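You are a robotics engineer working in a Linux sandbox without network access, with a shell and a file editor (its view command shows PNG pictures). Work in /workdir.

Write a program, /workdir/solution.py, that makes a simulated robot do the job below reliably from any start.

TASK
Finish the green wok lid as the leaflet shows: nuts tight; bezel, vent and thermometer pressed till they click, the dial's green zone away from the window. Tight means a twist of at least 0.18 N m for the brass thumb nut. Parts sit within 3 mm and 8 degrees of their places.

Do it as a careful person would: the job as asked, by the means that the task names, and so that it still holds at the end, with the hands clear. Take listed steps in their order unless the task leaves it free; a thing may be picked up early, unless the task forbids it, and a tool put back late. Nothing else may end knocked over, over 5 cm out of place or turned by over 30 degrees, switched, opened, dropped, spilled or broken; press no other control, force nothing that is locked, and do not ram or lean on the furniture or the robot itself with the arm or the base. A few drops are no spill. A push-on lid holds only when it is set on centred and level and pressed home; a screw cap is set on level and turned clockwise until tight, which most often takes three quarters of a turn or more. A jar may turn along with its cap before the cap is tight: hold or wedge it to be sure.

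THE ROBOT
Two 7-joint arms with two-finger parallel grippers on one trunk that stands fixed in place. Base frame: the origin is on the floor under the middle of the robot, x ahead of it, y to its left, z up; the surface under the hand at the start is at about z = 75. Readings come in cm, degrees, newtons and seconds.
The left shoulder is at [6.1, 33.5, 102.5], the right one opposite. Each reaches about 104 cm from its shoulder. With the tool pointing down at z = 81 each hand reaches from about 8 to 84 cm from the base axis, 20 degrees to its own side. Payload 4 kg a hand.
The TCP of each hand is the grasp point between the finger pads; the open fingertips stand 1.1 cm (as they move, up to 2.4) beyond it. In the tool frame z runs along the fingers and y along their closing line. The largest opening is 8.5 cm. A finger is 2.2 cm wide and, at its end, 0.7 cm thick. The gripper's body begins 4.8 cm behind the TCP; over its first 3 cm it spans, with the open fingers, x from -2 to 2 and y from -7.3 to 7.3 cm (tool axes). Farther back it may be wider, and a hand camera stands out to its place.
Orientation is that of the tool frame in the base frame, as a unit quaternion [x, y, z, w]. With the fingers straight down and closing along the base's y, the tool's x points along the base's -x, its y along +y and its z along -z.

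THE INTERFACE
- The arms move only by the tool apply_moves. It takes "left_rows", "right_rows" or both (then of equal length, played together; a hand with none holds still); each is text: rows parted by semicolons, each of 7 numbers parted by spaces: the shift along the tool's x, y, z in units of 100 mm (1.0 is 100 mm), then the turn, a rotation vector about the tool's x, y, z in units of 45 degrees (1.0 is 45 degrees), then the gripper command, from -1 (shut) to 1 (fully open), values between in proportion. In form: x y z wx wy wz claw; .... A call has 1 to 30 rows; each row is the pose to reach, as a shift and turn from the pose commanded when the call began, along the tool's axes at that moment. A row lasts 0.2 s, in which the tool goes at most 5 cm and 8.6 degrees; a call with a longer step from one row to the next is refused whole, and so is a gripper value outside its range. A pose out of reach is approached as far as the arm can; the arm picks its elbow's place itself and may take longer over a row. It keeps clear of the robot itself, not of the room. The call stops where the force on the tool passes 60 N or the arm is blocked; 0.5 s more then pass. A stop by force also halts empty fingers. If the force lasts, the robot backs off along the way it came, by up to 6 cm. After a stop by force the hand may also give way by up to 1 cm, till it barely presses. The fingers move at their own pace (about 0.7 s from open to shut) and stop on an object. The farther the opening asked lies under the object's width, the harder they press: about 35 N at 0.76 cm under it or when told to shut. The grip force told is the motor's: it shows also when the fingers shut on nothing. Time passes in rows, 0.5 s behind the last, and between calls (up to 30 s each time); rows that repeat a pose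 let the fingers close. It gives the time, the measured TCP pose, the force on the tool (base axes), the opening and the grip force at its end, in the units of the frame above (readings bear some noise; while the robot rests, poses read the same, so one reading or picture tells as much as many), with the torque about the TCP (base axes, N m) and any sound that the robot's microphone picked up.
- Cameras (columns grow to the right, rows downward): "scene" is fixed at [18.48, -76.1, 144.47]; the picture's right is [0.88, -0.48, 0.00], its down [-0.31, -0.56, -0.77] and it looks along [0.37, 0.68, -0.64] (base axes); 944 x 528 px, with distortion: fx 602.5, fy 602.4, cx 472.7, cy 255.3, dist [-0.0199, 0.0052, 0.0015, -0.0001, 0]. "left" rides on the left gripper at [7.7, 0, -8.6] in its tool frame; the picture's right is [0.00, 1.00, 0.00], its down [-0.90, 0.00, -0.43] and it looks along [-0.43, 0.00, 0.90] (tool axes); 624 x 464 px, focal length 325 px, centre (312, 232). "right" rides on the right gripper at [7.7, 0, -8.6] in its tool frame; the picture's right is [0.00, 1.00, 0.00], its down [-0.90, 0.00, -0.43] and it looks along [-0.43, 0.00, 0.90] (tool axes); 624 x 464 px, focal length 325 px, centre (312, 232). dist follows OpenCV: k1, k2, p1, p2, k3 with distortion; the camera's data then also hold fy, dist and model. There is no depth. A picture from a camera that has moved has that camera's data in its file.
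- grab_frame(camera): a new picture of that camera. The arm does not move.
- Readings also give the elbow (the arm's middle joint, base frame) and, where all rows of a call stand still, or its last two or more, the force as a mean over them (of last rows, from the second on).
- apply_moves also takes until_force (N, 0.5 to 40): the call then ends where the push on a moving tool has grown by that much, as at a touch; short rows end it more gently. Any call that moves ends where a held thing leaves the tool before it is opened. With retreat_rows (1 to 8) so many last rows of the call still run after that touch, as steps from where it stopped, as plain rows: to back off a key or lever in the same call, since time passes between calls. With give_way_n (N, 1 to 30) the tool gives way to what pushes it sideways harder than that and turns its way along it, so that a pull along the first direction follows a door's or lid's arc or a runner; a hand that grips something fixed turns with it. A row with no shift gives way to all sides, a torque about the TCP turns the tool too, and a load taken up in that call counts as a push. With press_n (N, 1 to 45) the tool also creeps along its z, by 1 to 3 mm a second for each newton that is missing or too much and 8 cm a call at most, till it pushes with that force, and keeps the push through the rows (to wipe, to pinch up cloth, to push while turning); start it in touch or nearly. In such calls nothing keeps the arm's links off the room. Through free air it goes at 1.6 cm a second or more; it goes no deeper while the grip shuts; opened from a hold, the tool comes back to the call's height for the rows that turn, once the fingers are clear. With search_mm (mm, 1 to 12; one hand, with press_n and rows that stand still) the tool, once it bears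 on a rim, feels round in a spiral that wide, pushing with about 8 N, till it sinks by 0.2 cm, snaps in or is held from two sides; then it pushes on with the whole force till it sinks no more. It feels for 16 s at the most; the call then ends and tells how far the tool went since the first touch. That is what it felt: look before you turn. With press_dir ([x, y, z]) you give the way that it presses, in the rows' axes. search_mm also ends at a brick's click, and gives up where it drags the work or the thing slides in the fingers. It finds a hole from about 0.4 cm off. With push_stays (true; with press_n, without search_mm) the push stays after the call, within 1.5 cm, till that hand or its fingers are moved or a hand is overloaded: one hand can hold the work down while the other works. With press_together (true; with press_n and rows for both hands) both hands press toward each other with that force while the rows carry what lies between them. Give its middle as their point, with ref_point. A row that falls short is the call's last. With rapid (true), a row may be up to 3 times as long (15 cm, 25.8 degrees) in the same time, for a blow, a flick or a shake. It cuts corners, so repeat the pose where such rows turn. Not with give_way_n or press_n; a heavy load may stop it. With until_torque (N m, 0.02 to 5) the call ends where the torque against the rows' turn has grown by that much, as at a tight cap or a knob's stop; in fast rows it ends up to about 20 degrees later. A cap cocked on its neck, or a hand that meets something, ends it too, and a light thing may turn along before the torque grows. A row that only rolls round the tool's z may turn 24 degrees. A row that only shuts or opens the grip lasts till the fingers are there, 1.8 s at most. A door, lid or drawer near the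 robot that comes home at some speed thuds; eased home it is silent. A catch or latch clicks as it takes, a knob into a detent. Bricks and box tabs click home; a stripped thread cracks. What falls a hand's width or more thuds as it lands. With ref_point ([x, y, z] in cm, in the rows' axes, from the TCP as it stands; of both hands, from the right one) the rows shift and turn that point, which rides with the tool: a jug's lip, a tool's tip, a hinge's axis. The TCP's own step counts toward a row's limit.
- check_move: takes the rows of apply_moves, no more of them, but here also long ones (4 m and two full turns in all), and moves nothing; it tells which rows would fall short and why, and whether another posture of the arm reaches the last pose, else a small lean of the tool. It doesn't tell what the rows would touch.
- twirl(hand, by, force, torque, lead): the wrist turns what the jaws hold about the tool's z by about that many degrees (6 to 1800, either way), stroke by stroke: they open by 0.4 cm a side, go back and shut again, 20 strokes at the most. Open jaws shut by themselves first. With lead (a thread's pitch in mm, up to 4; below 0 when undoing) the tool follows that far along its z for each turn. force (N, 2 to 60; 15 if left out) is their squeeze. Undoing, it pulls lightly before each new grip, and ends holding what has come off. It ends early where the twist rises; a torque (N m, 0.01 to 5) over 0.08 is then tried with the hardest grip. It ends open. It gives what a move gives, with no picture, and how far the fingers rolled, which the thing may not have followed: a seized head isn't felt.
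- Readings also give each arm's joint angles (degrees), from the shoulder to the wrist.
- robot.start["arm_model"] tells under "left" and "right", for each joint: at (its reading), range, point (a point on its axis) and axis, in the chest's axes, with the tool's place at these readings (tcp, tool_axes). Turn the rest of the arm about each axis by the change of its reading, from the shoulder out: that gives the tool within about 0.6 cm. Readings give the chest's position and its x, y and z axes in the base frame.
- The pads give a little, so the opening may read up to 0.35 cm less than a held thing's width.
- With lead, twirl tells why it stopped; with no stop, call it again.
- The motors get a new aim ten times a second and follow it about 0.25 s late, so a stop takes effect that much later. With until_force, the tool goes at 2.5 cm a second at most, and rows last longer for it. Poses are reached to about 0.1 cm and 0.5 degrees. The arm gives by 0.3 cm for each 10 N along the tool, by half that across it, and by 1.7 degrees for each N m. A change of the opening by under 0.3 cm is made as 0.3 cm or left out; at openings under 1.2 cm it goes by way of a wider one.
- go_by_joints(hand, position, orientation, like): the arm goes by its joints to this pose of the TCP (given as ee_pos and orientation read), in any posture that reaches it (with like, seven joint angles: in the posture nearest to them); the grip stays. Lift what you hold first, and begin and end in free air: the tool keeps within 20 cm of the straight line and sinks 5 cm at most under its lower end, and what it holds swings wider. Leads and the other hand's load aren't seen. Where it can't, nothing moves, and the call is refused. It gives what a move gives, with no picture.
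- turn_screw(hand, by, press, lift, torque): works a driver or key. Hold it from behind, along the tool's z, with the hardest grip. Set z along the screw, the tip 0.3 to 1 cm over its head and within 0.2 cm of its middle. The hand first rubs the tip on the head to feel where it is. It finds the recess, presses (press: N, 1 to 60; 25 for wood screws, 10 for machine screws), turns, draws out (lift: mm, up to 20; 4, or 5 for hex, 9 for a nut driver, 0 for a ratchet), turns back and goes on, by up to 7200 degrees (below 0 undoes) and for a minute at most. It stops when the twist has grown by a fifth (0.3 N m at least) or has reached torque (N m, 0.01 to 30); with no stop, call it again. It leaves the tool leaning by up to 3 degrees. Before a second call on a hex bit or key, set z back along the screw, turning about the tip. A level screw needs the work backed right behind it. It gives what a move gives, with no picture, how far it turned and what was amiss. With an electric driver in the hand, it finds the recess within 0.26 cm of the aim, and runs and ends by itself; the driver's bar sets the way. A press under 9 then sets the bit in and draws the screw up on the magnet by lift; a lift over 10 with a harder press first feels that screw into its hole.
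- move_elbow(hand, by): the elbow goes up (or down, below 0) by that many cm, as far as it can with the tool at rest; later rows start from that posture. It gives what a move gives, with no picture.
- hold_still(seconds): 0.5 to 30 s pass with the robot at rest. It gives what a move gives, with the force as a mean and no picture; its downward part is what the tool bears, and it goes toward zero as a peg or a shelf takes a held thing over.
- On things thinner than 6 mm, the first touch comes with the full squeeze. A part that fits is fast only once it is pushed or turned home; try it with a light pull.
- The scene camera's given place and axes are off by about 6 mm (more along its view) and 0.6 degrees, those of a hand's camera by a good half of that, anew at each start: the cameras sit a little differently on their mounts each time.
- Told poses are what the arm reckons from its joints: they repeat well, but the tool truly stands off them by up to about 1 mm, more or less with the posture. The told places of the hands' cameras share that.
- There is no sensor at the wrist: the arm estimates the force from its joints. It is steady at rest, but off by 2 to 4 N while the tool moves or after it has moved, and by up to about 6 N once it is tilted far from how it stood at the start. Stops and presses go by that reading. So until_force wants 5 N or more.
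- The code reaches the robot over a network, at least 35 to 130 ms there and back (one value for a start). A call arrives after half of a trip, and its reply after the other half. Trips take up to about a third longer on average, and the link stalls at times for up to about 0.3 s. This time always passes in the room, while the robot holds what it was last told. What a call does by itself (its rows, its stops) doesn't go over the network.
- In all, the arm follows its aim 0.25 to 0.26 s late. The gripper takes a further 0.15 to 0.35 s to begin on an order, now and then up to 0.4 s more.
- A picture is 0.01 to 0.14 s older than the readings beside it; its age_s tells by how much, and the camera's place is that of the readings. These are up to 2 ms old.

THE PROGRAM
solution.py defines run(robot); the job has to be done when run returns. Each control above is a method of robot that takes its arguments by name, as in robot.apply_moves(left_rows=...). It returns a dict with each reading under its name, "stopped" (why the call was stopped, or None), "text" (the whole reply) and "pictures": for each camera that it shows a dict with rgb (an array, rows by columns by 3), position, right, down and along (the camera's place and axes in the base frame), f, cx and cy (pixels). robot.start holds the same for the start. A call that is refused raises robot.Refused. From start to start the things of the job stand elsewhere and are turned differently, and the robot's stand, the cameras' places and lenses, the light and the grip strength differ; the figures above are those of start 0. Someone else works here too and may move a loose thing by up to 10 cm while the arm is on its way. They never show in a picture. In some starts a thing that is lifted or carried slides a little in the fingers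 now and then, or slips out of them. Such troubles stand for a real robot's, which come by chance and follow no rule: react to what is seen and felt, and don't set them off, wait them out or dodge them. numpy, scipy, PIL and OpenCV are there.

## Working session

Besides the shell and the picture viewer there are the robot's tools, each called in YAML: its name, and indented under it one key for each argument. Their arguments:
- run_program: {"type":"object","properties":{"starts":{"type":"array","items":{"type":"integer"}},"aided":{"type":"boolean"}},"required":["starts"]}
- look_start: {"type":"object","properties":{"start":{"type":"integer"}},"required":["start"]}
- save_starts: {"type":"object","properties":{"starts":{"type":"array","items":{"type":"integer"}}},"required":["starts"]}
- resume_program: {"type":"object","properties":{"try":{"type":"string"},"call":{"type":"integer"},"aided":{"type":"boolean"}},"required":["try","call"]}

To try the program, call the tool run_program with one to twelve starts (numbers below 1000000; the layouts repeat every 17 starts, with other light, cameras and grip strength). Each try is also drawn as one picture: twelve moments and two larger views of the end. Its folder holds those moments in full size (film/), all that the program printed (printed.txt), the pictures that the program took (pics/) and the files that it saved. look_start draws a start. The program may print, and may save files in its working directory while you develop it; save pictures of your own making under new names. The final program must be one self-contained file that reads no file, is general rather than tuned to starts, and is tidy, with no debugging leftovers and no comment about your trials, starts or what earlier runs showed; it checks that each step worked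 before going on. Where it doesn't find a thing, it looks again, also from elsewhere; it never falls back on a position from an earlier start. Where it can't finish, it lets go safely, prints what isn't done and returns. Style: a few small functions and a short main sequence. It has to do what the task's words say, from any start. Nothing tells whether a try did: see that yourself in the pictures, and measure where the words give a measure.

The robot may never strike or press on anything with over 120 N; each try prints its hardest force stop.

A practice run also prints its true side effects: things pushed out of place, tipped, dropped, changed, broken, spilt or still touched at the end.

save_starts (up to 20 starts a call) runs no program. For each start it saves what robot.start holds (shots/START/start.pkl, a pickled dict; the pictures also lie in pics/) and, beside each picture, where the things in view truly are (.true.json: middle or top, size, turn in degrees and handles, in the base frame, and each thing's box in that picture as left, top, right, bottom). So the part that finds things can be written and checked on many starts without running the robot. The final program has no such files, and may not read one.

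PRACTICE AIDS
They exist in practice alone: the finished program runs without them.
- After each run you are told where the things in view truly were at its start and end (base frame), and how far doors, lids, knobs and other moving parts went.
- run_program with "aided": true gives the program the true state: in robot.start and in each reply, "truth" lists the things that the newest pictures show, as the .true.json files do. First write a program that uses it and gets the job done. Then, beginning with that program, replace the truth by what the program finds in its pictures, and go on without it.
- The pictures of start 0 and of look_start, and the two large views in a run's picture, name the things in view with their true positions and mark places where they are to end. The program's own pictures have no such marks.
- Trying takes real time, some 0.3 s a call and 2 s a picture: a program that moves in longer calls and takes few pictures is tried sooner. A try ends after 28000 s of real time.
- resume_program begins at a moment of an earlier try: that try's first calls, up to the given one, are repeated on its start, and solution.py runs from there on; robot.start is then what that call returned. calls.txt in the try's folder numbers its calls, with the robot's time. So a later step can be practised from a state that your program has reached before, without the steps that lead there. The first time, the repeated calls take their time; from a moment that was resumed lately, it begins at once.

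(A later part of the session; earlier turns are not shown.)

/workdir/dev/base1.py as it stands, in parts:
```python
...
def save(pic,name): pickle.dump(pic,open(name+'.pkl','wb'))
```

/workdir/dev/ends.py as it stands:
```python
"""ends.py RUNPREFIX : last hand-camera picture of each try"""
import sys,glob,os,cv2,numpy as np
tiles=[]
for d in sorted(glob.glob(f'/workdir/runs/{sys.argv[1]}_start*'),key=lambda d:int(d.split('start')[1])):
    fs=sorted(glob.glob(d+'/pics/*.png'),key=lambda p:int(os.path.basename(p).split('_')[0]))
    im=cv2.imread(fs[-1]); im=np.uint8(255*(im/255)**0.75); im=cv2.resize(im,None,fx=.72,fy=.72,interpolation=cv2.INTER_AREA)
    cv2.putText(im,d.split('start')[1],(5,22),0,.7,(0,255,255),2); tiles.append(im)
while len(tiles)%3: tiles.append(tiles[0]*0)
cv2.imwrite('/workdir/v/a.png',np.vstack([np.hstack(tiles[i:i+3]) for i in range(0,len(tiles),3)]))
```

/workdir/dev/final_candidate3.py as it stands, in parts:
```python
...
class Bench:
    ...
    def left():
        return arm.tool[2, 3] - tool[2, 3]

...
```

run_program:
  starts: [169,170,171,172,174,175,176,177,178,179,180,181]
  aided: false

```text
start 169: the program ran to its end; ended at 907 s after 282 calls; force stops 0; side effects: none; picture: runs/029_start169/film.png
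truly, at the start (base frame, cm): green wok lid middle [60.6, -1.3, 80.5], turned -95.0 degrees; orange window seal middle [53.1, 28.3, 77.0], turned -90.0 degrees; window pane middle [60.6, 28.9, 77.0], turned -94.0 degrees; heat shield middle [70.8, -26.5, 76.3], turned -90.0 degrees; beech lid bar middle [62.1, -26.5, 75.8], turned -81.0 degrees; white heat washer middle [37.1, -25.5, 75.4], turned -112.0 degrees; black lid post middle [49.8, -37.6, 76.4], turned 127.0 degrees; white heat washer middle [53.0, -25.0, 75.4], turned -142.0 degrees; black lid post middle [61.9, -40.9, 76.4], turned -89.0 degrees; window bezel middle [40.8, 31.1, 75.6], turned 15.0 degrees; black vent grommet middle [58.3, 19.0, 76.5], turned 142.0 degrees; red steam valve middle [60.5, 37.1, 76.0], turned -180.0 degrees; lid thermometer middle [83.6, 18.7, 76.8], turned -114.0 degrees; brass thumb nut middle [75.9, -22.1, 75.7], turned -131.0 degrees; brass thumb nut middle [40.3, -2.8, 75.7], turned 119.0 degrees; eye nut middle [51.3, 49.4, 77.0], turned -90.0 degrees
truly, at the end (base frame, cm): green wok lid middle [60.9, -1.4, 80.5], turned -95.0 degrees; window pane middle [55.3, -1.0, 80.2], turned -129.0 degrees; heat shield middle [60.9, -1.4, 80.4], turned -95.0 degrees; beech lid bar middle [60.8, -1.3, 84.2], turned -95.0 degrees; black lid post middle [60.4, -6.5, 82.0], turned 163.0 degrees; black lid post middle [61.3, 3.9, 82.0], turned -44.0 degrees; window bezel middle [55.3, -0.9, 80.2], turned -8.0 degrees; black vent grommet middle [67.0, 2.1, 79.7], turned 128.0 degrees; red steam valve middle [67.0, 2.1, 80.6], turned 145.0 degrees; lid thermometer middle [66.2, -5.4, 78.9], turned -94.0 degrees; brass thumb nut middle [60.4, -6.5, 85.6], turned 48.0 degrees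; brass thumb nut middle [61.3, 3.8, 85.6], turned 108.0 degrees; eye nut middle [51.3, 56.2, 77.0], turned -90.0 degrees; eye nut middle [51.3, 49.4, 77.0], turned -90.0 degrees; eye nut middle [51.3, 63.0, 77.0], turned -90.0 degrees; black grip end middle [58.3, 56.2, 76.5], turned -90.0 degrees
The lid is finished.

start 170: the program ran to its end; ended at 1093 s after 345 calls; force stops 0; side effects: none; picture: runs/029_start170/film.png
truly, at the start (base frame, cm): green wok lid middle [67.8, -6.0, 80.5], turned -88.0 degrees; orange window seal middle [57.8, 23.8, 77.0], turned -87.0 degrees; window pane middle [65.9, 23.3, 77.0], turned -90.0 degrees; heat shield middle [75.8, -31.5, 76.3], turned -90.0 degrees; beech lid bar middle [62.8, -36.2, 75.8], turned 125.0 degrees; white heat washer middle [52.8, -27.4, 75.4], turned 1.0 degrees; black lid post middle [42.7, -25.4, 76.4], turned 10.0 degrees; white heat washer middle [49.8, -3.5, 75.4], turned -142.0 degrees; black lid post middle [47.7, -43.6, 76.4], turned 78.0 degrees; window bezel middle [63.9, 33.5, 75.6], turned 136.0 degrees; black vent grommet middle [86.7, 28.9, 75.7], turned 127.0 degrees; red steam valve middle [60.6, 7.8, 76.0], turned 119.0 degrees; lid thermometer middle [45.1, 8.2, 76.8], turned -43.0 degrees; brass thumb nut middle [53.6, -39.9, 75.7], turned 85.0 degrees; brass thumb nut middle [70.3, -24.7, 75.7], turned 132.0 degrees; eye nut middle [56.3, 44.4, 77.0], turned -90.0 degrees
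truly, at the end (base frame, cm): green wok lid middle [66.6, -6.0, 80.5], turned -88.0 degrees; window pane middle [61.0, -6.2, 80.2], turned -118.0 degrees; white heat washer middle [66.4, -0.8, 79.9], turned -129.0 degrees; window bezel middle [61.0, -6.2, 80.2], turned 106.0 degrees; black vent grommet middle [72.2, -1.8, 79.7], turned 119.0 degrees; red steam valve middle [72.2, -1.8, 80.6], turned -60.0 degrees; lid thermometer middle [72.3, -9.4, 78.9], turned -88.0 degrees; eye nut middle [56.3, 44.4, 77.0], turned -90.0 degrees; green grip end middle [63.3, 44.4, 76.5], turned -90.0 degrees; beech long grip middle [70.8, 51.2, 78.1], turned -90.0 degrees; green long grip middle [70.8, 44.4, 78.1], turned -90.0 degrees
thermometer: the thermometer has left the fingers
The lid is finished.

start 171: the program ran to its end; ended at 1141 s after 361 calls; force stops 0; side effects: none; picture: runs/029_start171/film.png
truly, at the start (base frame, cm): green wok lid middle [60.4, -10.0, 80.5], turned -89.0 degrees; orange window seal middle [53.4, 17.9, 77.0], turned -91.0 degrees; window pane middle [60.2, 18.4, 77.0], turned -96.0 degrees; heat shield middle [70.8, -36.5, 76.3], turned -90.0 degrees; beech lid bar middle [61.7, -33.9, 75.8], turned -81.0 degrees; white heat washer middle [86.3, -39.9, 75.4], turned 138.0 degrees; black lid post middle [46.1, -42.8, 76.4], turned -68.0 degrees; white heat washer middle [41.4, -24.1, 75.4], turned 15.0 degrees; black lid post middle [55.1, -42.7, 76.4], turned -56.0 degrees; window bezel middle [85.2, 13.5, 75.6], turned -19.0 degrees; black vent grommet middle [51.8, 11.4, 76.5], turned -84.0 degrees; red steam valve middle [66.9, 14.8, 76.8], turned 87.0 degrees; lid thermometer middle [41.9, 24.3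, 76.8], turned -144.0 degrees; brass thumb nut middle [51.1, -31.0, 75.7], turned 172.0 degrees; brass thumb nut middle [71.9, -47.9, 75.7], turned 104.0 degrees; eye nut middle [51.3, 39.4, 77.0], turned -90.0 degrees
truly, at the end (base frame, cm): green wok lid middle [60.4, -10.2, 80.5], turned -90.0 degrees; window pane middle [54.8, -10.3, 80.2], turned -116.0 degrees; heat shield middle [60.4, -10.2, 80.4], turned -90.0 degrees; beech lid bar middle [60.4, -10.2, 84.2], turned -90.0 degrees; black lid post middle [60.4, -15.4, 82.0], turned -38.0 degrees; black lid post middle [60.4, -5.0, 82.0], turned -15.0 degrees; window bezel middle [54.8, -10.2, 80.2], turned -49.0 degrees; black vent grommet middle [66.2, -6.2, 79.7], turned -103.0 degrees; red steam valve middle [66.2, -6.2, 80.6], turned 106.0 degrees; lid thermometer middle [66.0, -13.8, 78.9], turned -90.0 degrees; brass thumb nut middle [60.4, -15.4, 85.6], turned 158.0 degrees; brass thumb nut middle [60.4, -5.0, 85.6], turned 116.0 degrees; eye nut middle [51.3, 53.0, 77.0], turned -90.0 degrees; eye nut middle [51.3, 46.2, 77.0], turned -90.0 degrees; beech grip end middle [58.3, 53.0, 76.5], turned -90.0 degrees; eye nut middle [51.3, 39.4, 77.0], turned -90.0 degrees
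washer: the fingers did not get the washer
washer: the washer has left the fingers
The lid is finished.

start 172: the program ran to its end; ended at 934 s after 296 calls; force stops 0; side effects: none; picture: runs/029_start172/film.png
truly, at the start (base frame, cm): green wok lid middle [67.2, 2.7, 80.5], turned -85.0 degrees; orange window seal middle [58.1, 33.3, 77.0], turned -90.0 degrees; window pane middle [65.7, 33.7, 77.0], turned -94.0 degrees; heat shield middle [75.8, -21.5, 76.3], turned -90.0 degrees; beech lid bar middle [64.7, -17.3, 75.8], turned -1.0 degrees; white heat washer middle [61.7, -30.9, 75.4], turned -173.0 degrees; black lid post middle [51.9, -34.5, 76.4], turned 35.0 degrees; white heat washer middle [74.8, -36.9, 75.4], turned 40.0 degrees; black lid post middle [59.4, -37.7, 76.4], turned -51.0 degrees; window bezel middle [77.2, 24.0, 76.2], turned 93.0 degrees; black vent grommet middle [47.4, 1.3, 75.7], turned -5.0 degrees; red steam valve middle [59.8, 42.6, 76.0], turned 88.0 degrees; lid thermometer middle [62.4, 26.9, 77.6], turned -167.0 degrees; brass thumb nut middle [81.7, -29.3, 75.7], turned 92.0 degrees; brass thumb nut middle [42.6, -23.8, 75.7], turned 68.0 degrees; eye nut middle [56.3, 54.4, 77.0], turned -90.0 degrees
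truly, at the end (base frame, cm): green wok lid middle [67.2, 2.7, 80.5], turned -85.0 degrees; window pane middle [61.6, 2.2, 80.2], turned -120.0 degrees; heat shield middle [67.2, 2.7, 80.4], turned -85.0 degrees; beech lid bar middle [67.2, 2.7, 84.2], turned 95.0 degrees; black lid post middle [67.6, -2.5, 82.0], turned 50.0 degrees; black lid post middle [66.7, 7.9, 82.0], turned -46.0 degrees; window bezel middle [61.6, 2.3, 80.2], turned 83.0 degrees; black vent grommet middle [72.6, 7.2, 79.6], turned 70.0 degrees; red steam valve middle [72.6, 7.2, 80.6], turned 53.0 degrees; lid thermometer middle [73.0, -0.4, 78.9], turned -86.0 degrees; brass thumb nut middle [66.7, 7.9, 85.6], turned 73.0 degrees; green grip end middle [63.3, 54.4, 76.5], turned -90.0 degrees; green long grip middle [70.8, 54.4, 78.1], turned -90.0 degrees; beech long grip middle [70.8, 61.2, 78.1], turned -90.0 degrees
The lid is finished.

start 174: the program ran to its end; ended at 1014 s after 327 calls; force stops 0; side effects: none; picture: runs/029_start174/film.png
truly, at the start (base frame, cm): green wok lid middle [66.2, 1.5, 80.5], turned -84.0 degrees; orange window seal middle [58.8, 28.6, 77.0], turned -92.0 degrees; window pane middle [66.1, 28.4, 77.0], turned -96.0 degrees; heat shield middle [75.8, -26.5, 76.3], turned -90.0 degrees; beech lid bar middle [73.2, -39.2, 75.8], turned 156.0 degrees; white heat washer middle [67.5, -17.3, 75.4], turned 138.0 degrees; black lid post middle [43.5, -5.8, 76.4], turned -14.0 degrees; white heat washer middle [51.4, -20.8, 75.4], turned -126.0 degrees; black lid post middle [60.2, -22.2, 76.4], turned 50.0 degrees; window bezel middle [76.4, 24.6, 76.4], turned -94.0 degrees; black vent grommet middle [65.7, 36.4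, 75.7], turned 120.0 degrees; red steam valve middle [58.0, 34.0, 76.0], turned -85.0 degrees; lid thermometer middle [83.1, 33.0, 76.8], turned -65.0 degrees; brass thumb nut middle [51.1, -41.4, 75.7], turned 142.0 degrees; brass thumb nut middle [53.9, -34.6, 75.7], turned 37.0 degrees; eye nut middle [56.3, 49.4, 77.0], turned -90.0 degrees
truly, at the end (base frame, cm): green wok lid middle [66.1, 1.6, 80.5], turned -85.0 degrees; window pane middle [60.5, 1.1, 80.2], turned -121.0 degrees; heat shield middle [66.1, 1.5, 80.4], turned -85.0 degrees; beech lid bar middle [66.0, 1.6, 84.2], turned -84.0 degrees; white heat washer middle [66.5, -3.6, 79.9], turned 151.0 degrees; black lid post middle [65.6, 6.7, 82.0], turned 12.0 degrees; black lid post middle [66.6, -3.6, 82.0], turned 67.0 degrees; window bezel middle [60.5, 1.1, 80.2], turned -120.0 degrees; black vent grommet middle [71.5, 6.1, 79.7], turned 98.0 degrees; red steam valve middle [71.5, 6.1, 80.6], turned -110.0 degrees; lid thermometer middle [72.0, -1.5, 78.9], turned -85.0 degrees; brass thumb nut middle [66.5, -3.6, 85.6], turned 157.0 degrees; brass thumb nut middle [65.6, 6.7, 85.6], turned 65.0 degrees; eye nut middle [56.3, 56.2, 77.0], turned -90.0 degrees; eye nut middle [56.3, 49.4, 77.0], turned -90.0 degrees; eye nut middle [56.3, 63.0, 77.0], turned -90.0 degrees
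The lid is finished.

start 175: the program ran to its end; ended at 939 s after 286 calls; force stops 0; side effects: none; picture: runs/029_start175/film.png
truly, at the start (base frame, cm): green wok lid middle [65.9, 7.3, 80.5], turned -92.0 degrees; orange window seal middle [58.1, 38.3, 77.0], turned -90.0 degrees; window pane middle [65.9, 38.3, 77.0], turned -90.0 degrees; heat shield middle [75.8, -16.5, 76.3], turned -90.0 degrees; beech lid bar middle [64.8, -17.8, 75.8], turned -90.0 degrees; white heat washer middle [49.8, -15.8, 75.4], turned 165.0 degrees; black lid post middle [48.0, 16.5, 76.4], turned -155.0 degrees; white heat washer middle [54.9, -20.0, 75.4], turned 71.0 degrees; black lid post middle [47.0, -4.6, 76.4], turned -10.0 degrees; window bezel middle [88.8, 40.2, 75.6], turned 168.0 degrees; black vent grommet middle [46.9, 24.2, 75.7], turned -114.0 degrees; red steam valve middle [51.0, 41.7, 76.0], turned -82.0 degrees; lid thermometer middle [75.3, 33.4, 77.6], turned 177.0 degrees; brass thumb nut middle [38.6, -25.2, 75.7], turned -132.0 degrees; brass thumb nut middle [62.8, -32.1, 75.7], turned -178.0 degrees
truly, at the end (base frame, cm): green wok lid middle [65.9, 7.5, 80.5], turned -92.0 degrees; window pane middle [60.3, 7.8, 80.2], turned -122.0 degrees; heat shield middle [65.9, 7.5, 80.4], turned -92.0 degrees; beech lid bar middle [65.9, 7.6, 84.2], turned -93.0 degrees; black lid post middle [66.2, 12.7, 82.0], turned -136.0 degrees; black lid post middle [65.8, 2.3, 82.0], turned 8.0 degrees; window bezel middle [60.3, 7.8, 80.2], turned 105.0 degrees; black vent grommet middle [71.9, 11.3, 79.7], turned -125.0 degrees; red steam valve middle [71.9, 11.3, 80.6], turned -116.0 degrees; lid thermometer middle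 [71.4, 3.7, 78.9], turned -92.0 degrees; brass thumb nut middle [66.2, 12.7, 85.6], turned -127.0 degrees; green grip end middle [63.3, 59.4, 76.5], turned -90.0 degrees; black grip end middle [63.3, 66.2, 76.5], turned -90.0 degrees; green long grip middle [70.8, 59.4, 78.1], turned -90.0 degrees
The lid is finished.

start 176: the program ran to its end; ended at 974 s after 296 calls; force stops 0; side effects: none; picture: runs/029_start176/film.png
truly, at the start (base frame, cm): green wok lid middle [50.7, 1.8, 80.5], turned -174.0 degrees; orange window seal middle [58.1, 33.3, 77.0], turned -90.0 degrees; window pane middle [66.3, 32.7, 77.0], turned -89.0 degrees; heat shield middle [75.8, -21.5, 76.3], turned -90.0 degrees; beech lid bar middle [78.0, -34.3, 75.8], turned 167.0 degrees; white heat washer middle [53.0, -23.0, 75.4], turned -7.0 degrees; black lid post middle [76.9, 14.0, 76.4], turned -155.0 degrees; white heat washer middle [84.4, -24.5, 75.4], turned -151.0 degrees; black lid post middle [75.8, -11.1, 76.4], turned 153.0 degrees; window bezel middle [75.1, 30.3, 76.4], turned 1.0 degrees; black vent grommet middle [64.8, 43.4, 75.7], turned -125.0 degrees; red steam valve middle [77.5, 3.8, 76.0], turned -55.0 degrees; lid thermometer middle [74.6, 42.3, 76.8], turned -13.0 degrees; brass thumb nut middle [68.1, -19.8, 75.7], turned -71.0 degrees; brass thumb nut middle [60.1, -19.6, 75.7], turned -34.0 degrees
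truly, at the end (base frame, cm): green wok lid middle [50.5, 2.1, 80.5], turned -175.0 degrees; window pane middle [50.0, 7.6, 80.2], turned -122.0 degrees; heat shield middle [50.5, 2.2, 80.4], turned 5.0 degrees; beech lid bar middle [50.5, 2.2, 84.2], turned -175.0 degrees; white heat washer middle [55.6, 2.6, 79.9], turned 6.0 degrees; black lid post middle [55.6, 2.7, 82.0], turned -171.0 degrees; window bezel middle [50.0, 7.7, 80.2], turned -23.0 degrees; black vent grommet middle [55.0, -3.2, 79.6], turned -164.0 degrees; red steam valve middle [55.0, -3.2, 80.6], turned -100.0 degrees; lid thermometer middle [47.4, -3.8, 78.9], turned -175.0 degrees; brass thumb nut middle [55.7, 2.6, 85.6], turned -76.0 degrees; green grip end middle [63.3, 54.4, 76.5], turned -90.0 degrees; black grip end middle [63.3, 61.2, 76.5], turned -90.0 degrees; beech grip end middle [63.3, 68.0, 76.5], turned -90.0 degrees; green long grip middle [70.8, 54.4, 78.1], turned -90.0 degrees; beech long grip middle [70.8, 61.2, 78.1], turned -90.0 degrees
washer: the washer is not where it was
The lid is finished.

start 177: the program ran to its end; ended at 1134 s after 364 calls; force stops 0; side effects: none; picture: runs/029_start177/film.png
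truly, at the start (base frame, cm): green wok lid middle [49.2, 0.8, 80.5], turned 92.0 degrees; orange window seal middle [58.1, 33.3, 77.0], turned -90.0 degrees; window pane middle [65.1, 33.1, 77.0], turned -96.0 degrees; heat shield middle [75.3, -21.4, 76.3], turned -91.0 degrees; beech lid bar middle [68.1, -19.6, 75.8], turned -93.0 degrees; white heat washer middle [54.9, -23.9, 75.4], turned -49.0 degrees; black lid post middle [58.6, -34.4, 76.4], turned 71.0 degrees; white heat washer middle [82.6, -26.3, 75.4], turned 77.0 degrees; black lid post middle [76.0, 3.0, 76.4], turned -25.0 degrees; window bezel middle [77.7, 29.7, 76.2], turned 145.0 degrees; black vent grommet middle [61.8, 41.1, 75.7], turned 67.0 degrees; red steam valve middle [77.2, 19.8, 76.0], turned 32.0 degrees; lid thermometer middle [68.7, 8.7, 76.8], turned -66.0 degrees; brass thumb nut middle [62.9, -23.3, 75.7], turned 74.0 degrees; brass thumb nut middle [66.5, -1.8, 75.7], turned 78.0 degrees
truly, at the end (base frame, cm): green wok lid middle [49.0, 0.9, 80.5], turned 91.0 degrees; window pane middle [54.5, 1.1, 80.2], turned -135.0 degrees; heat shield middle [48.9, 1.0, 80.4], turned -89.0 degrees; beech lid bar middle [49.0, 0.9, 84.2], turned -88.0 degrees; black lid post middle [48.9, 6.1, 82.0], turned -33.0 degrees; window bezel middle [54.6, 1.1, 80.2], turned 88.0 degrees; black vent grommet middle [43.3, -3.2, 79.7], turned 13.0 degrees; red steam valve middle [43.3, -3.2, 80.6], turned -6.0 degrees; lid thermometer middle [43.3, 4.4, 78.9], turned 91.0 degrees; brass thumb nut middle [48.8, 6.1, 85.6], turned 133.0 degrees; brass thumb nut middle [49.1, -4.3, 85.6], turned 60.0 degrees; eye nut middle [56.3, 54.4, 77.0], turned -90.0 degrees; eye nut middle [56.3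, 61.2, 77.0], turned -90.0 degrees; eye nut middle [56.3, 68.0, 77.0], turned -90.0 degrees; green grip end middle [63.3, 54.4, 76.5], turned -90.0 degrees; black grip end middle [63.3, 61.2, 76.5], turned -90.0 degrees
washer: the fingers did not get the washer
nut: the nut has left the fingers
The lid is finished.

start 178: the program ran to its end; ended at 926 s after 278 calls; force stops 0; side effects: none; picture: runs/029_start178/film.png
truly, at the start (base frame, cm): green wok lid middle [60.3, -11.0, 80.5], turned -90.0 degrees; orange window seal middle [53.8, 18.1, 77.0], turned -96.0 degrees; window pane middle [60.9, 17.9, 77.0], turned -85.0 degrees; heat shield middle [70.8, -36.5, 76.3], turned -90.0 degrees; beech lid bar middle [59.2, -50.5, 75.8], turned 16.0 degrees; white heat washer middle [58.8, -37.6, 75.4], turned -40.0 degrees; black lid post middle [65.0, -36.3, 76.4], turned 94.0 degrees; white heat washer middle [75.6, -30.0, 75.4], turned 166.0 degrees; black lid post middle [36.5, -37.1, 76.4], turned 157.0 degrees; window bezel middle [65.7, 30.1, 75.6], turned -94.0 degrees; black vent grommet middle [66.8, 17.9, 76.5], turned 108.0 degrees; red steam valve middle [52.8, 5.7, 76.0], turned -26.0 degrees; lid thermometer middle [85.0, 15.3, 76.8], turned -128.0 degrees; brass thumb nut middle [37.8, -14.2, 75.7], turned 40.0 degrees; brass thumb nut middle [46.4, -40.4, 75.7], turned -45.0 degrees; eye nut middle [51.3, 39.4, 77.0], turned -90.0 degrees
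truly, at the end (base frame, cm): green wok lid middle [60.4, -11.1, 80.5], turned -90.0 degrees; window pane middle [54.8, -11.2, 80.2], turned -115.0 degrees; heat shield middle [60.4, -11.1, 80.4], turned -89.0 degrees; beech lid bar middle [60.5, -11.1, 84.2], turned 90.0 degrees; black lid post middle [60.4, -5.9, 82.0], turned 125.0 degrees; black lid post middle [60.5, -16.3, 82.0], turned 178.0 degrees; window bezel middle [54.8, -11.2, 80.2], turned -131.0 degrees; black vent grommet middle [66.2, -7.1, 79.7], turned 81.0 degrees; red steam valve middle [66.2, -7.1, 80.6], turned 13.0 degrees; lid thermometer middle [66.1, -14.7, 78.9], turned -90.0 degrees; brass thumb nut middle [60.4, -5.9, 85.6], turned 31.0 degrees; green long grip middle [65.8, 39.4, 78.1], turned -90.0 degrees
The lid is finished.

start 179: the program ran to its end; ended at 1006 s after 311 calls; force stops 0; side effects: none; picture: runs/029_start179/film.png
truly, at the start (base frame, cm): green wok lid middle [62.3, -6.2, 80.5], turned -94.0 degrees; orange window seal middle [53.1, 23.3, 77.0], turned -90.0 degrees; window pane middle [60.9, 23.3, 77.0], turned -90.0 degrees; heat shield middle [70.8, -31.5, 76.3], turned -90.0 degrees; beech lid bar middle [63.8, -30.5, 75.8], turned -106.0 degrees; white heat washer middle [54.4, -42.1, 75.4], turned 39.0 degrees; black lid post middle [41.5, -1.8, 76.4], turned -133.0 degrees; white heat washer middle [52.8, -26.4, 75.4], turned -10.0 degrees; black lid post middle [36.6, -13.1, 76.4], turned 112.0 degrees; window bezel middle [74.3, 22.9, 76.1], turned -69.0 degrees; black vent grommet middle [45.5, 12.3, 75.7], turned -155.0 degrees; red steam valve middle [55.6, 29.7, 76.0], turned 135.0 degrees; lid thermometer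 middle [73.9, 13.7, 76.8], turned -57.0 degrees; brass thumb nut middle [47.2, -28.2, 75.7], turned 57.0 degrees; brass thumb nut middle [59.3, -43.8, 75.7], turned -72.0 degrees; eye nut middle [51.3, 44.4, 77.0], turned -90.0 degrees
truly, at the end (base frame, cm): green wok lid middle [62.4, -6.1, 80.5], turned -94.0 degrees; window pane middle [56.8, -5.7, 80.2], turned 94.0 degrees; heat shield middle [62.4, -6.1, 80.4], turned -94.0 degrees; beech lid bar middle [62.4, -6.0, 84.2], turned -94.0 degrees; black lid post middle [62.0, -11.3, 82.0], turned -154.0 degrees; black lid post middle [62.7, -0.9, 82.0], turned 138.0 degrees; window bezel middle [56.8, -5.7, 80.2], turned -98.0 degrees; black vent grommet middle [68.5, -2.5, 79.7], turned 128.0 degrees; red steam valve middle [68.5, -2.5, 80.6], turned 100.0 degrees; lid thermometer middle [67.7, -10.1, 79.0], turned -94.0 degrees; brass thumb nut middle [62.0, -11.3, 85.6], turned 46.0 degrees; brass thumb nut middle [62.8, -0.9, 85.6], turned -57.0 degrees; eye nut middle [51.3, 51.2, 77.0], turned -90.0 degrees; eye nut middle [51.3, 58.0, 77.0], turned -90.0 degrees; eye nut middle [51.3, 44.4, 77.0], turned -90.0 degrees; black grip end middle [58.3, 51.2, 76.5], turned -90.0 degrees
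pane: the pane has left the fingers
The lid is finished.

start 180: the program ran to its end; ended at 986 s after 307 calls; force stops 0; side effects: none; picture: runs/029_start180/film.png
truly, at the start (base frame, cm): green wok lid middle [60.8, -12.0, 80.5], turned 180.0 degrees; orange window seal middle [53.4, 17.8, 77.0], turned -81.0 degrees; window pane middle [61.6, 17.9, 77.0], turned -100.0 degrees; heat shield middle [70.8, -36.5, 76.3], turned -90.0 degrees; beech lid bar middle [60.5, -45.0, 75.8], turned 113.0 degrees; white heat washer middle [45.9, -34.2, 75.4], turned -69.0 degrees; black lid post middle [41.9, -40.7, 76.4], turned -42.0 degrees; white heat washer middle [31.0, -26.5, 75.4], turned -2.0 degrees; black lid post middle [53.6, -30.8, 76.4], turned -72.0 degrees; window bezel middle [72.3, 10.5, 76.3], turned 66.0 degrees; black vent grommet middle [42.9, 1.7, 75.7], turned -157.0 degrees; red steam valve middle [46.0, 19.4, 76.0], turned 107.0 degrees; lid thermometer middle [80.2, 24.7, 76.8], turned -128.0 degrees; brass thumb nut middle [41.8, -23.9, 75.7], turned -163.0 degrees; brass thumb nut middle [40.8, -47.5, 75.7], turned -73.0 degrees; eye nut middle [51.3, 39.4, 77.0], turned -90.0 degrees
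truly, at the end (base frame, cm): green wok lid middle [60.6, -12.0, 80.5], turned -180.0 degrees; window pane middle [60.7, -6.4, 80.2], turned -120.0 degrees; heat shield middle [60.6, -12.0, 80.4], turned 0.0 degrees; beech lid bar middle [60.7, -12.0, 84.2], turned -180.0 degrees; black lid post middle [55.5, -12.0, 82.0], turned -11.0 degrees; black lid post middle [65.9, -11.9, 82.0], turned -53.0 degrees; window bezel middle [60.6, -6.4, 80.2], turned 49.0 degrees; black vent grommet middle [64.6, -17.8, 79.7], turned 176.0 degrees; red steam valve middle [64.6, -17.8, 80.6], turned 56.0 degrees; lid thermometer middle [57.0, -17.6, 78.9], turned -178.0 degrees; brass thumb nut middle [55.4, -12.0, 85.6], turned -174.0 degrees; brass thumb nut middle [65.8, -12.0, 85.6], turned -61.0 degrees; eye nut middle [51.3, 46.2, 77.0], turned -90.0 degrees; beech grip end middle [58.3, 53.0, 76.5], turned -90.0 degrees; eye nut middle [51.3, 39.4, 77.0], turned -90.0 degrees; black grip end middle [58.3, 46.2, 76.5], turned -90.0 degrees
The lid is finished.

start 181: the program ran to its end; ended at 930 s after 287 calls; force stops 0; side effects: none; picture: runs/029_start181/film.png
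truly, at the start (base frame, cm): green wok lid middle [62.5, -7.5, 80.5], turned -89.0 degrees; orange window seal middle [53.1, 23.3, 77.0], turned -90.0 degrees; window pane middle [60.9, 23.3, 77.0], turned -90.0 degrees; heat shield middle [70.8, -31.5, 76.3], turned -90.0 degrees; beech lid bar middle [61.8, -43.0, 75.8], turned 54.0 degrees; white heat washer middle [48.4, -34.4, 75.4], turned -97.0 degrees; black lid post middle [58.7, -26.1, 76.4], turned -44.0 degrees; white heat washer middle [30.4, -22.6, 75.4], turned 35.0 degrees; black lid post middle [58.3, -32.6, 76.4], turned 112.0 degrees; window bezel middle [81.3, 17.5, 75.6], turned -11.0 degrees; black vent grommet middle [80.7, 29.8, 75.7], turned 92.0 degrees; red steam valve middle [52.7, 11.5, 76.0], turned -70.0 degrees; lid thermometer middle [40.4, 14.7, 76.8], turned -69.0 degrees; brass thumb nut middle [37.2, -6.5, 75.7], turned 32.0 degrees; brass thumb nut middle [39.2, -14.7, 75.7], turned 44.0 degrees; eye nut middle [51.3, 44.4, 77.0], turned -90.0 degrees
truly, at the end (base frame, cm): green wok lid middle [62.6, -7.3, 80.5], turned -90.0 degrees; window pane middle [57.0, -7.3, 80.2], turned -119.0 degrees; heat shield middle [62.6, -7.3, 80.4], turned -90.0 degrees; beech lid bar middle [62.6, -7.4, 84.2], turned 90.0 degrees; black lid post middle [62.5, -2.1, 82.0], turned -18.0 degrees; white heat washer middle [62.7, -12.5, 79.9], turned 67.0 degrees; black lid post middle [62.6, -12.5, 82.0], turned 131.0 degrees; window bezel middle [57.0, -7.3, 80.2], turned -41.0 degrees; black vent grommet middle [68.4, -3.3, 79.7], turned 63.0 degrees; red steam valve middle [68.4, -3.3, 80.6], turned -91.0 degrees; lid thermometer middle [68.2, -10.9, 78.9], turned -88.0 degrees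; brass thumb nut middle [62.6, -12.5, 85.6], turned -24.0 degrees; brass thumb nut middle [62.6, -2.1, 85.6], turned 14.0 degrees; eye nut middle [51.3, 51.2, 77.0], turned -90.0 degrees; eye nut middle [51.3, 58.0, 77.0], turned -90.0 degrees; eye nut middle [51.3, 44.4, 77.0], turned -90.0 degrees
The lid is finished.
```

```bash
cd /workdir; python3 dev/ends.py 029
cmp solution.py runs/029_start169/solution.py && echo same
```

```text
same
```

View /workdir/v/a.png

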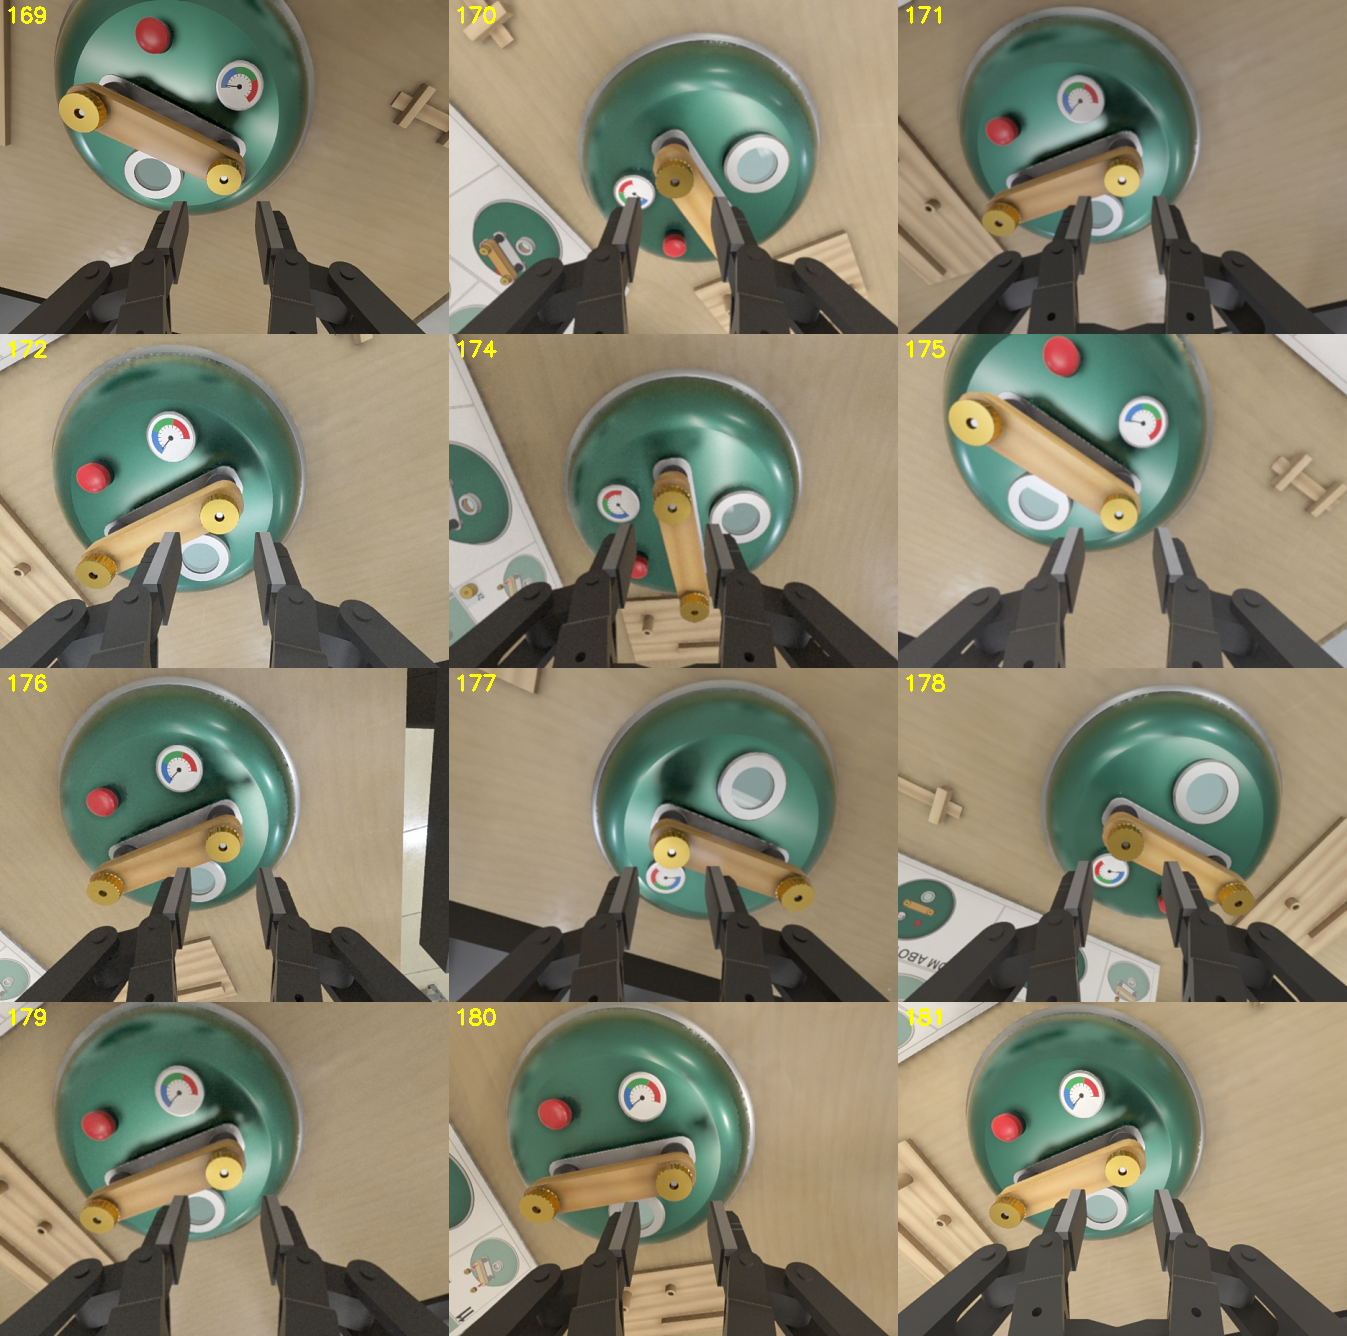

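```bash
cd /workdir; ls runs | tail -15; ls runs/029_start170; cmp solution.py dev/final_candidate3.py && echo same; wc -l solution.py; tail -30 runs/029_start170/printed.txt
```

```text
028_start167
028_start168
028_start173
029_start169
029_start170
029_start171
029_start172
029_start174
029_start175
029_start176
029_start177
029_start178
029_start179
029_start180
029_start181
calls.txt
film
film.png
pics
printed.txt
solution.py
same
1699 solution.py
thermometer: the thermometer has left the fingers
The lid is finished.
```

View /workdir/runs/029_start170/film.png

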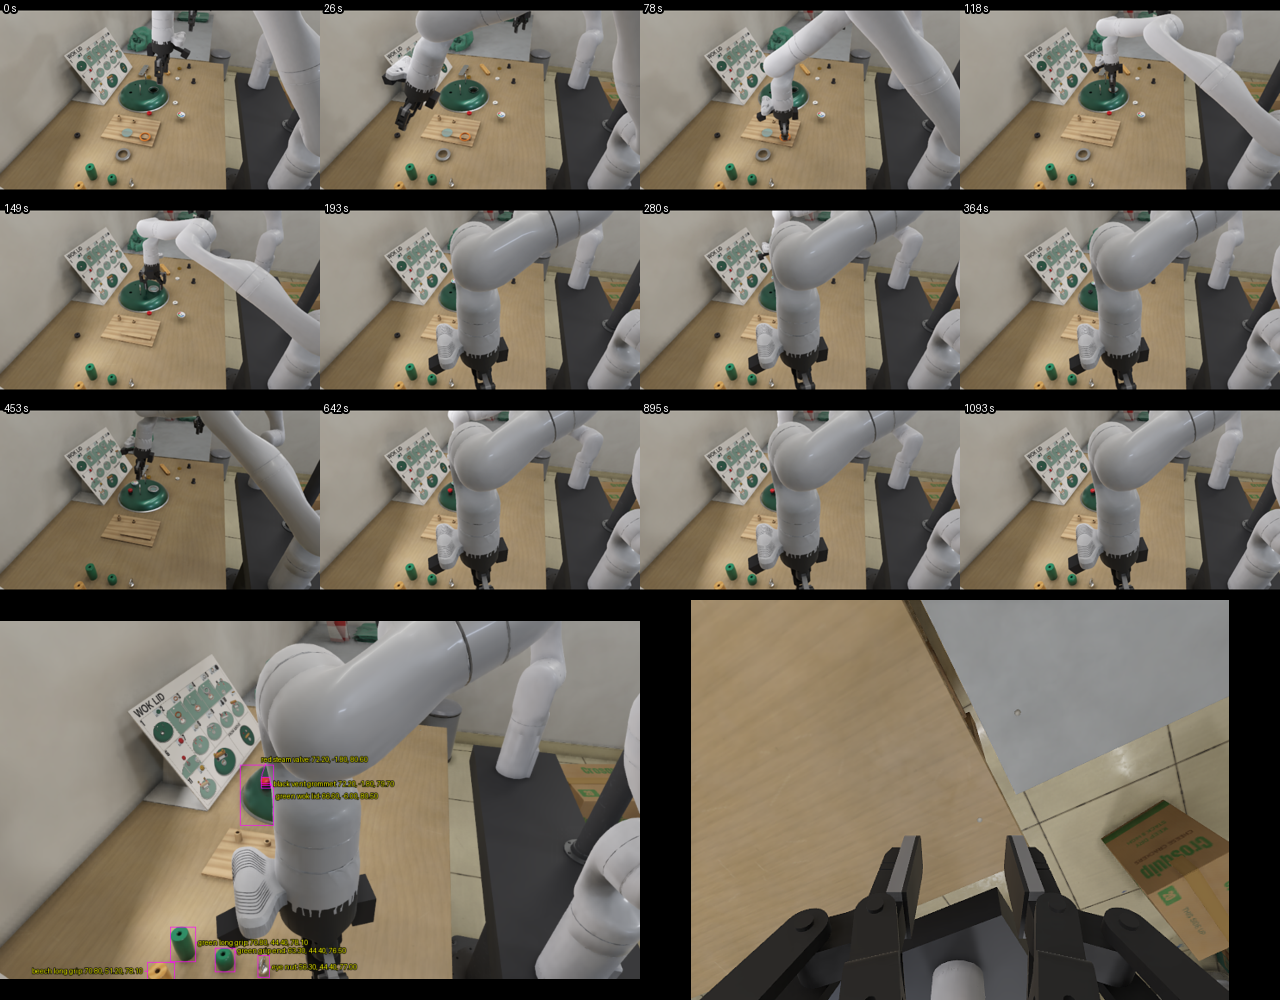

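```bash
cd /workdir; ls runs/029_start170/pics | grep png | tail -12; tail -25 runs/029_start170/calls.txt | cut -c1-220
python3 - <<'E'
import glob
from PIL import Image, ImageDraw
fs=sorted(glob.glob('runs/029_start170/pics/*left*.png'))[-6:]
W=Image.new('RGB',(624*3,464*2))
for i,f in enumerate(fs):
    im=Image.open(f).convert('RGB'); ImageDraw.Draw(im).text((5,5),f.split('/')[-1],fill=(255,255,0))
    W.paste(im,(624*(i%3),464*(i//3)))
W.save('v/b.png')
E
```

```text
334_right.png
344_right.png
346_right.png
351_right.png
353_right.png
355_right.png
367_right.png
369_right.png
374_right.png
376_right.png
378_right.png
391_right.png
321 860.8 s twirl
322 873.1 s twirl
323 874.3 s apply_moves
324 874.4 s grab_frame
325 879.9 s apply_moves
326 880.0 s grab_frame
327 881.6 s apply_moves
328 883.6 s apply_moves
329 884.8 s apply_moves
330 886.0 s apply_moves
331 886.1 s grab_frame
332 889.8 s apply_moves
333 889.9 s grab_frame
334 892.6 s apply_moves
335 892.7 s grab_frame
336 895.1 s apply_moves
337 897.0 s apply_moves
338 946.2 s twirl
339 1005.2 s twirl
340 1065.1 s twirl
341 1079.3 s twirl
342 1085.4 s twirl
343 1087.4 s apply_moves
344 1087.5 s grab_frame
345 1093.4 s apply_moves
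```

View /workdir/v/b.png

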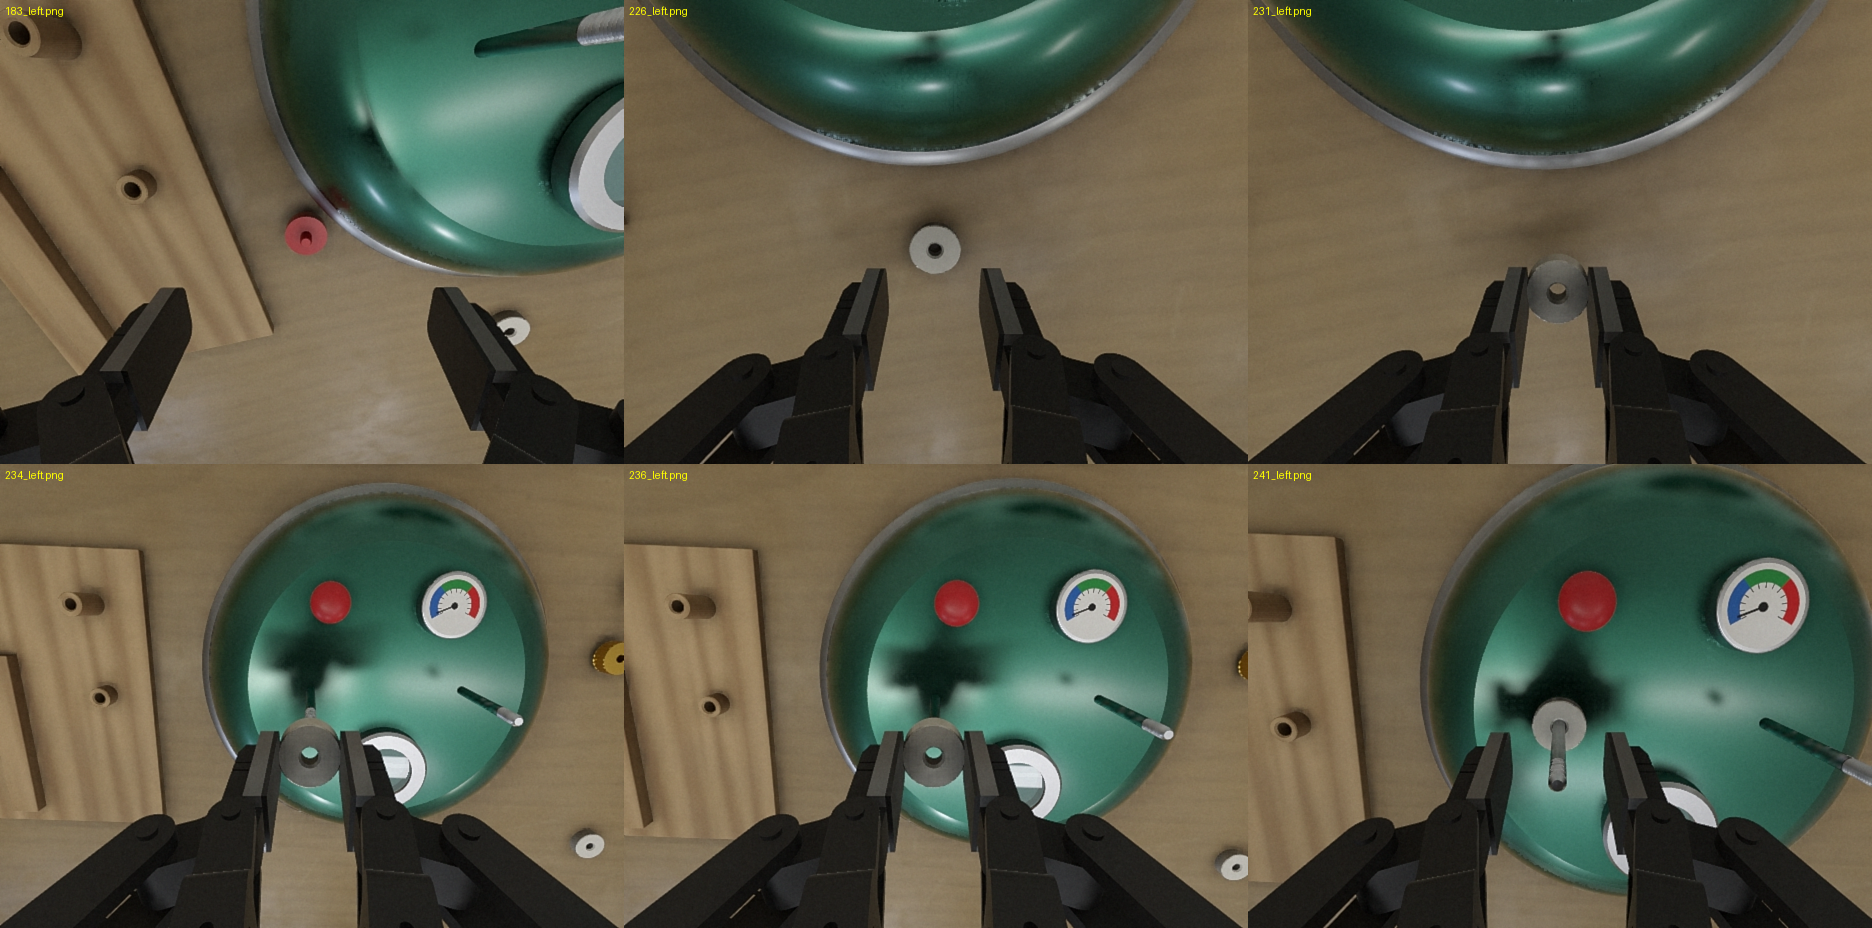

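```bash
cd /workdir; python3 - <<'E'
import glob
from PIL import Image, ImageDraw
fs=sorted(glob.glob('runs/029_start170/pics/*right*.png'))
fs=[fs[i] for i in (-7,-6,-4,-3,-2,-1)]
W=Image.new('RGB',(624*3,464*2))
for i,f in enumerate(fs):
    im=Image.open(f).convert('RGB'); ImageDraw.Draw(im).text((5,5),f.split('/')[-1],fill=(255,255,0))
    W.paste(im,(624*(i%3),464*(i//3)))
W.save('v/b.png')
E
```

```text
(no output)
```

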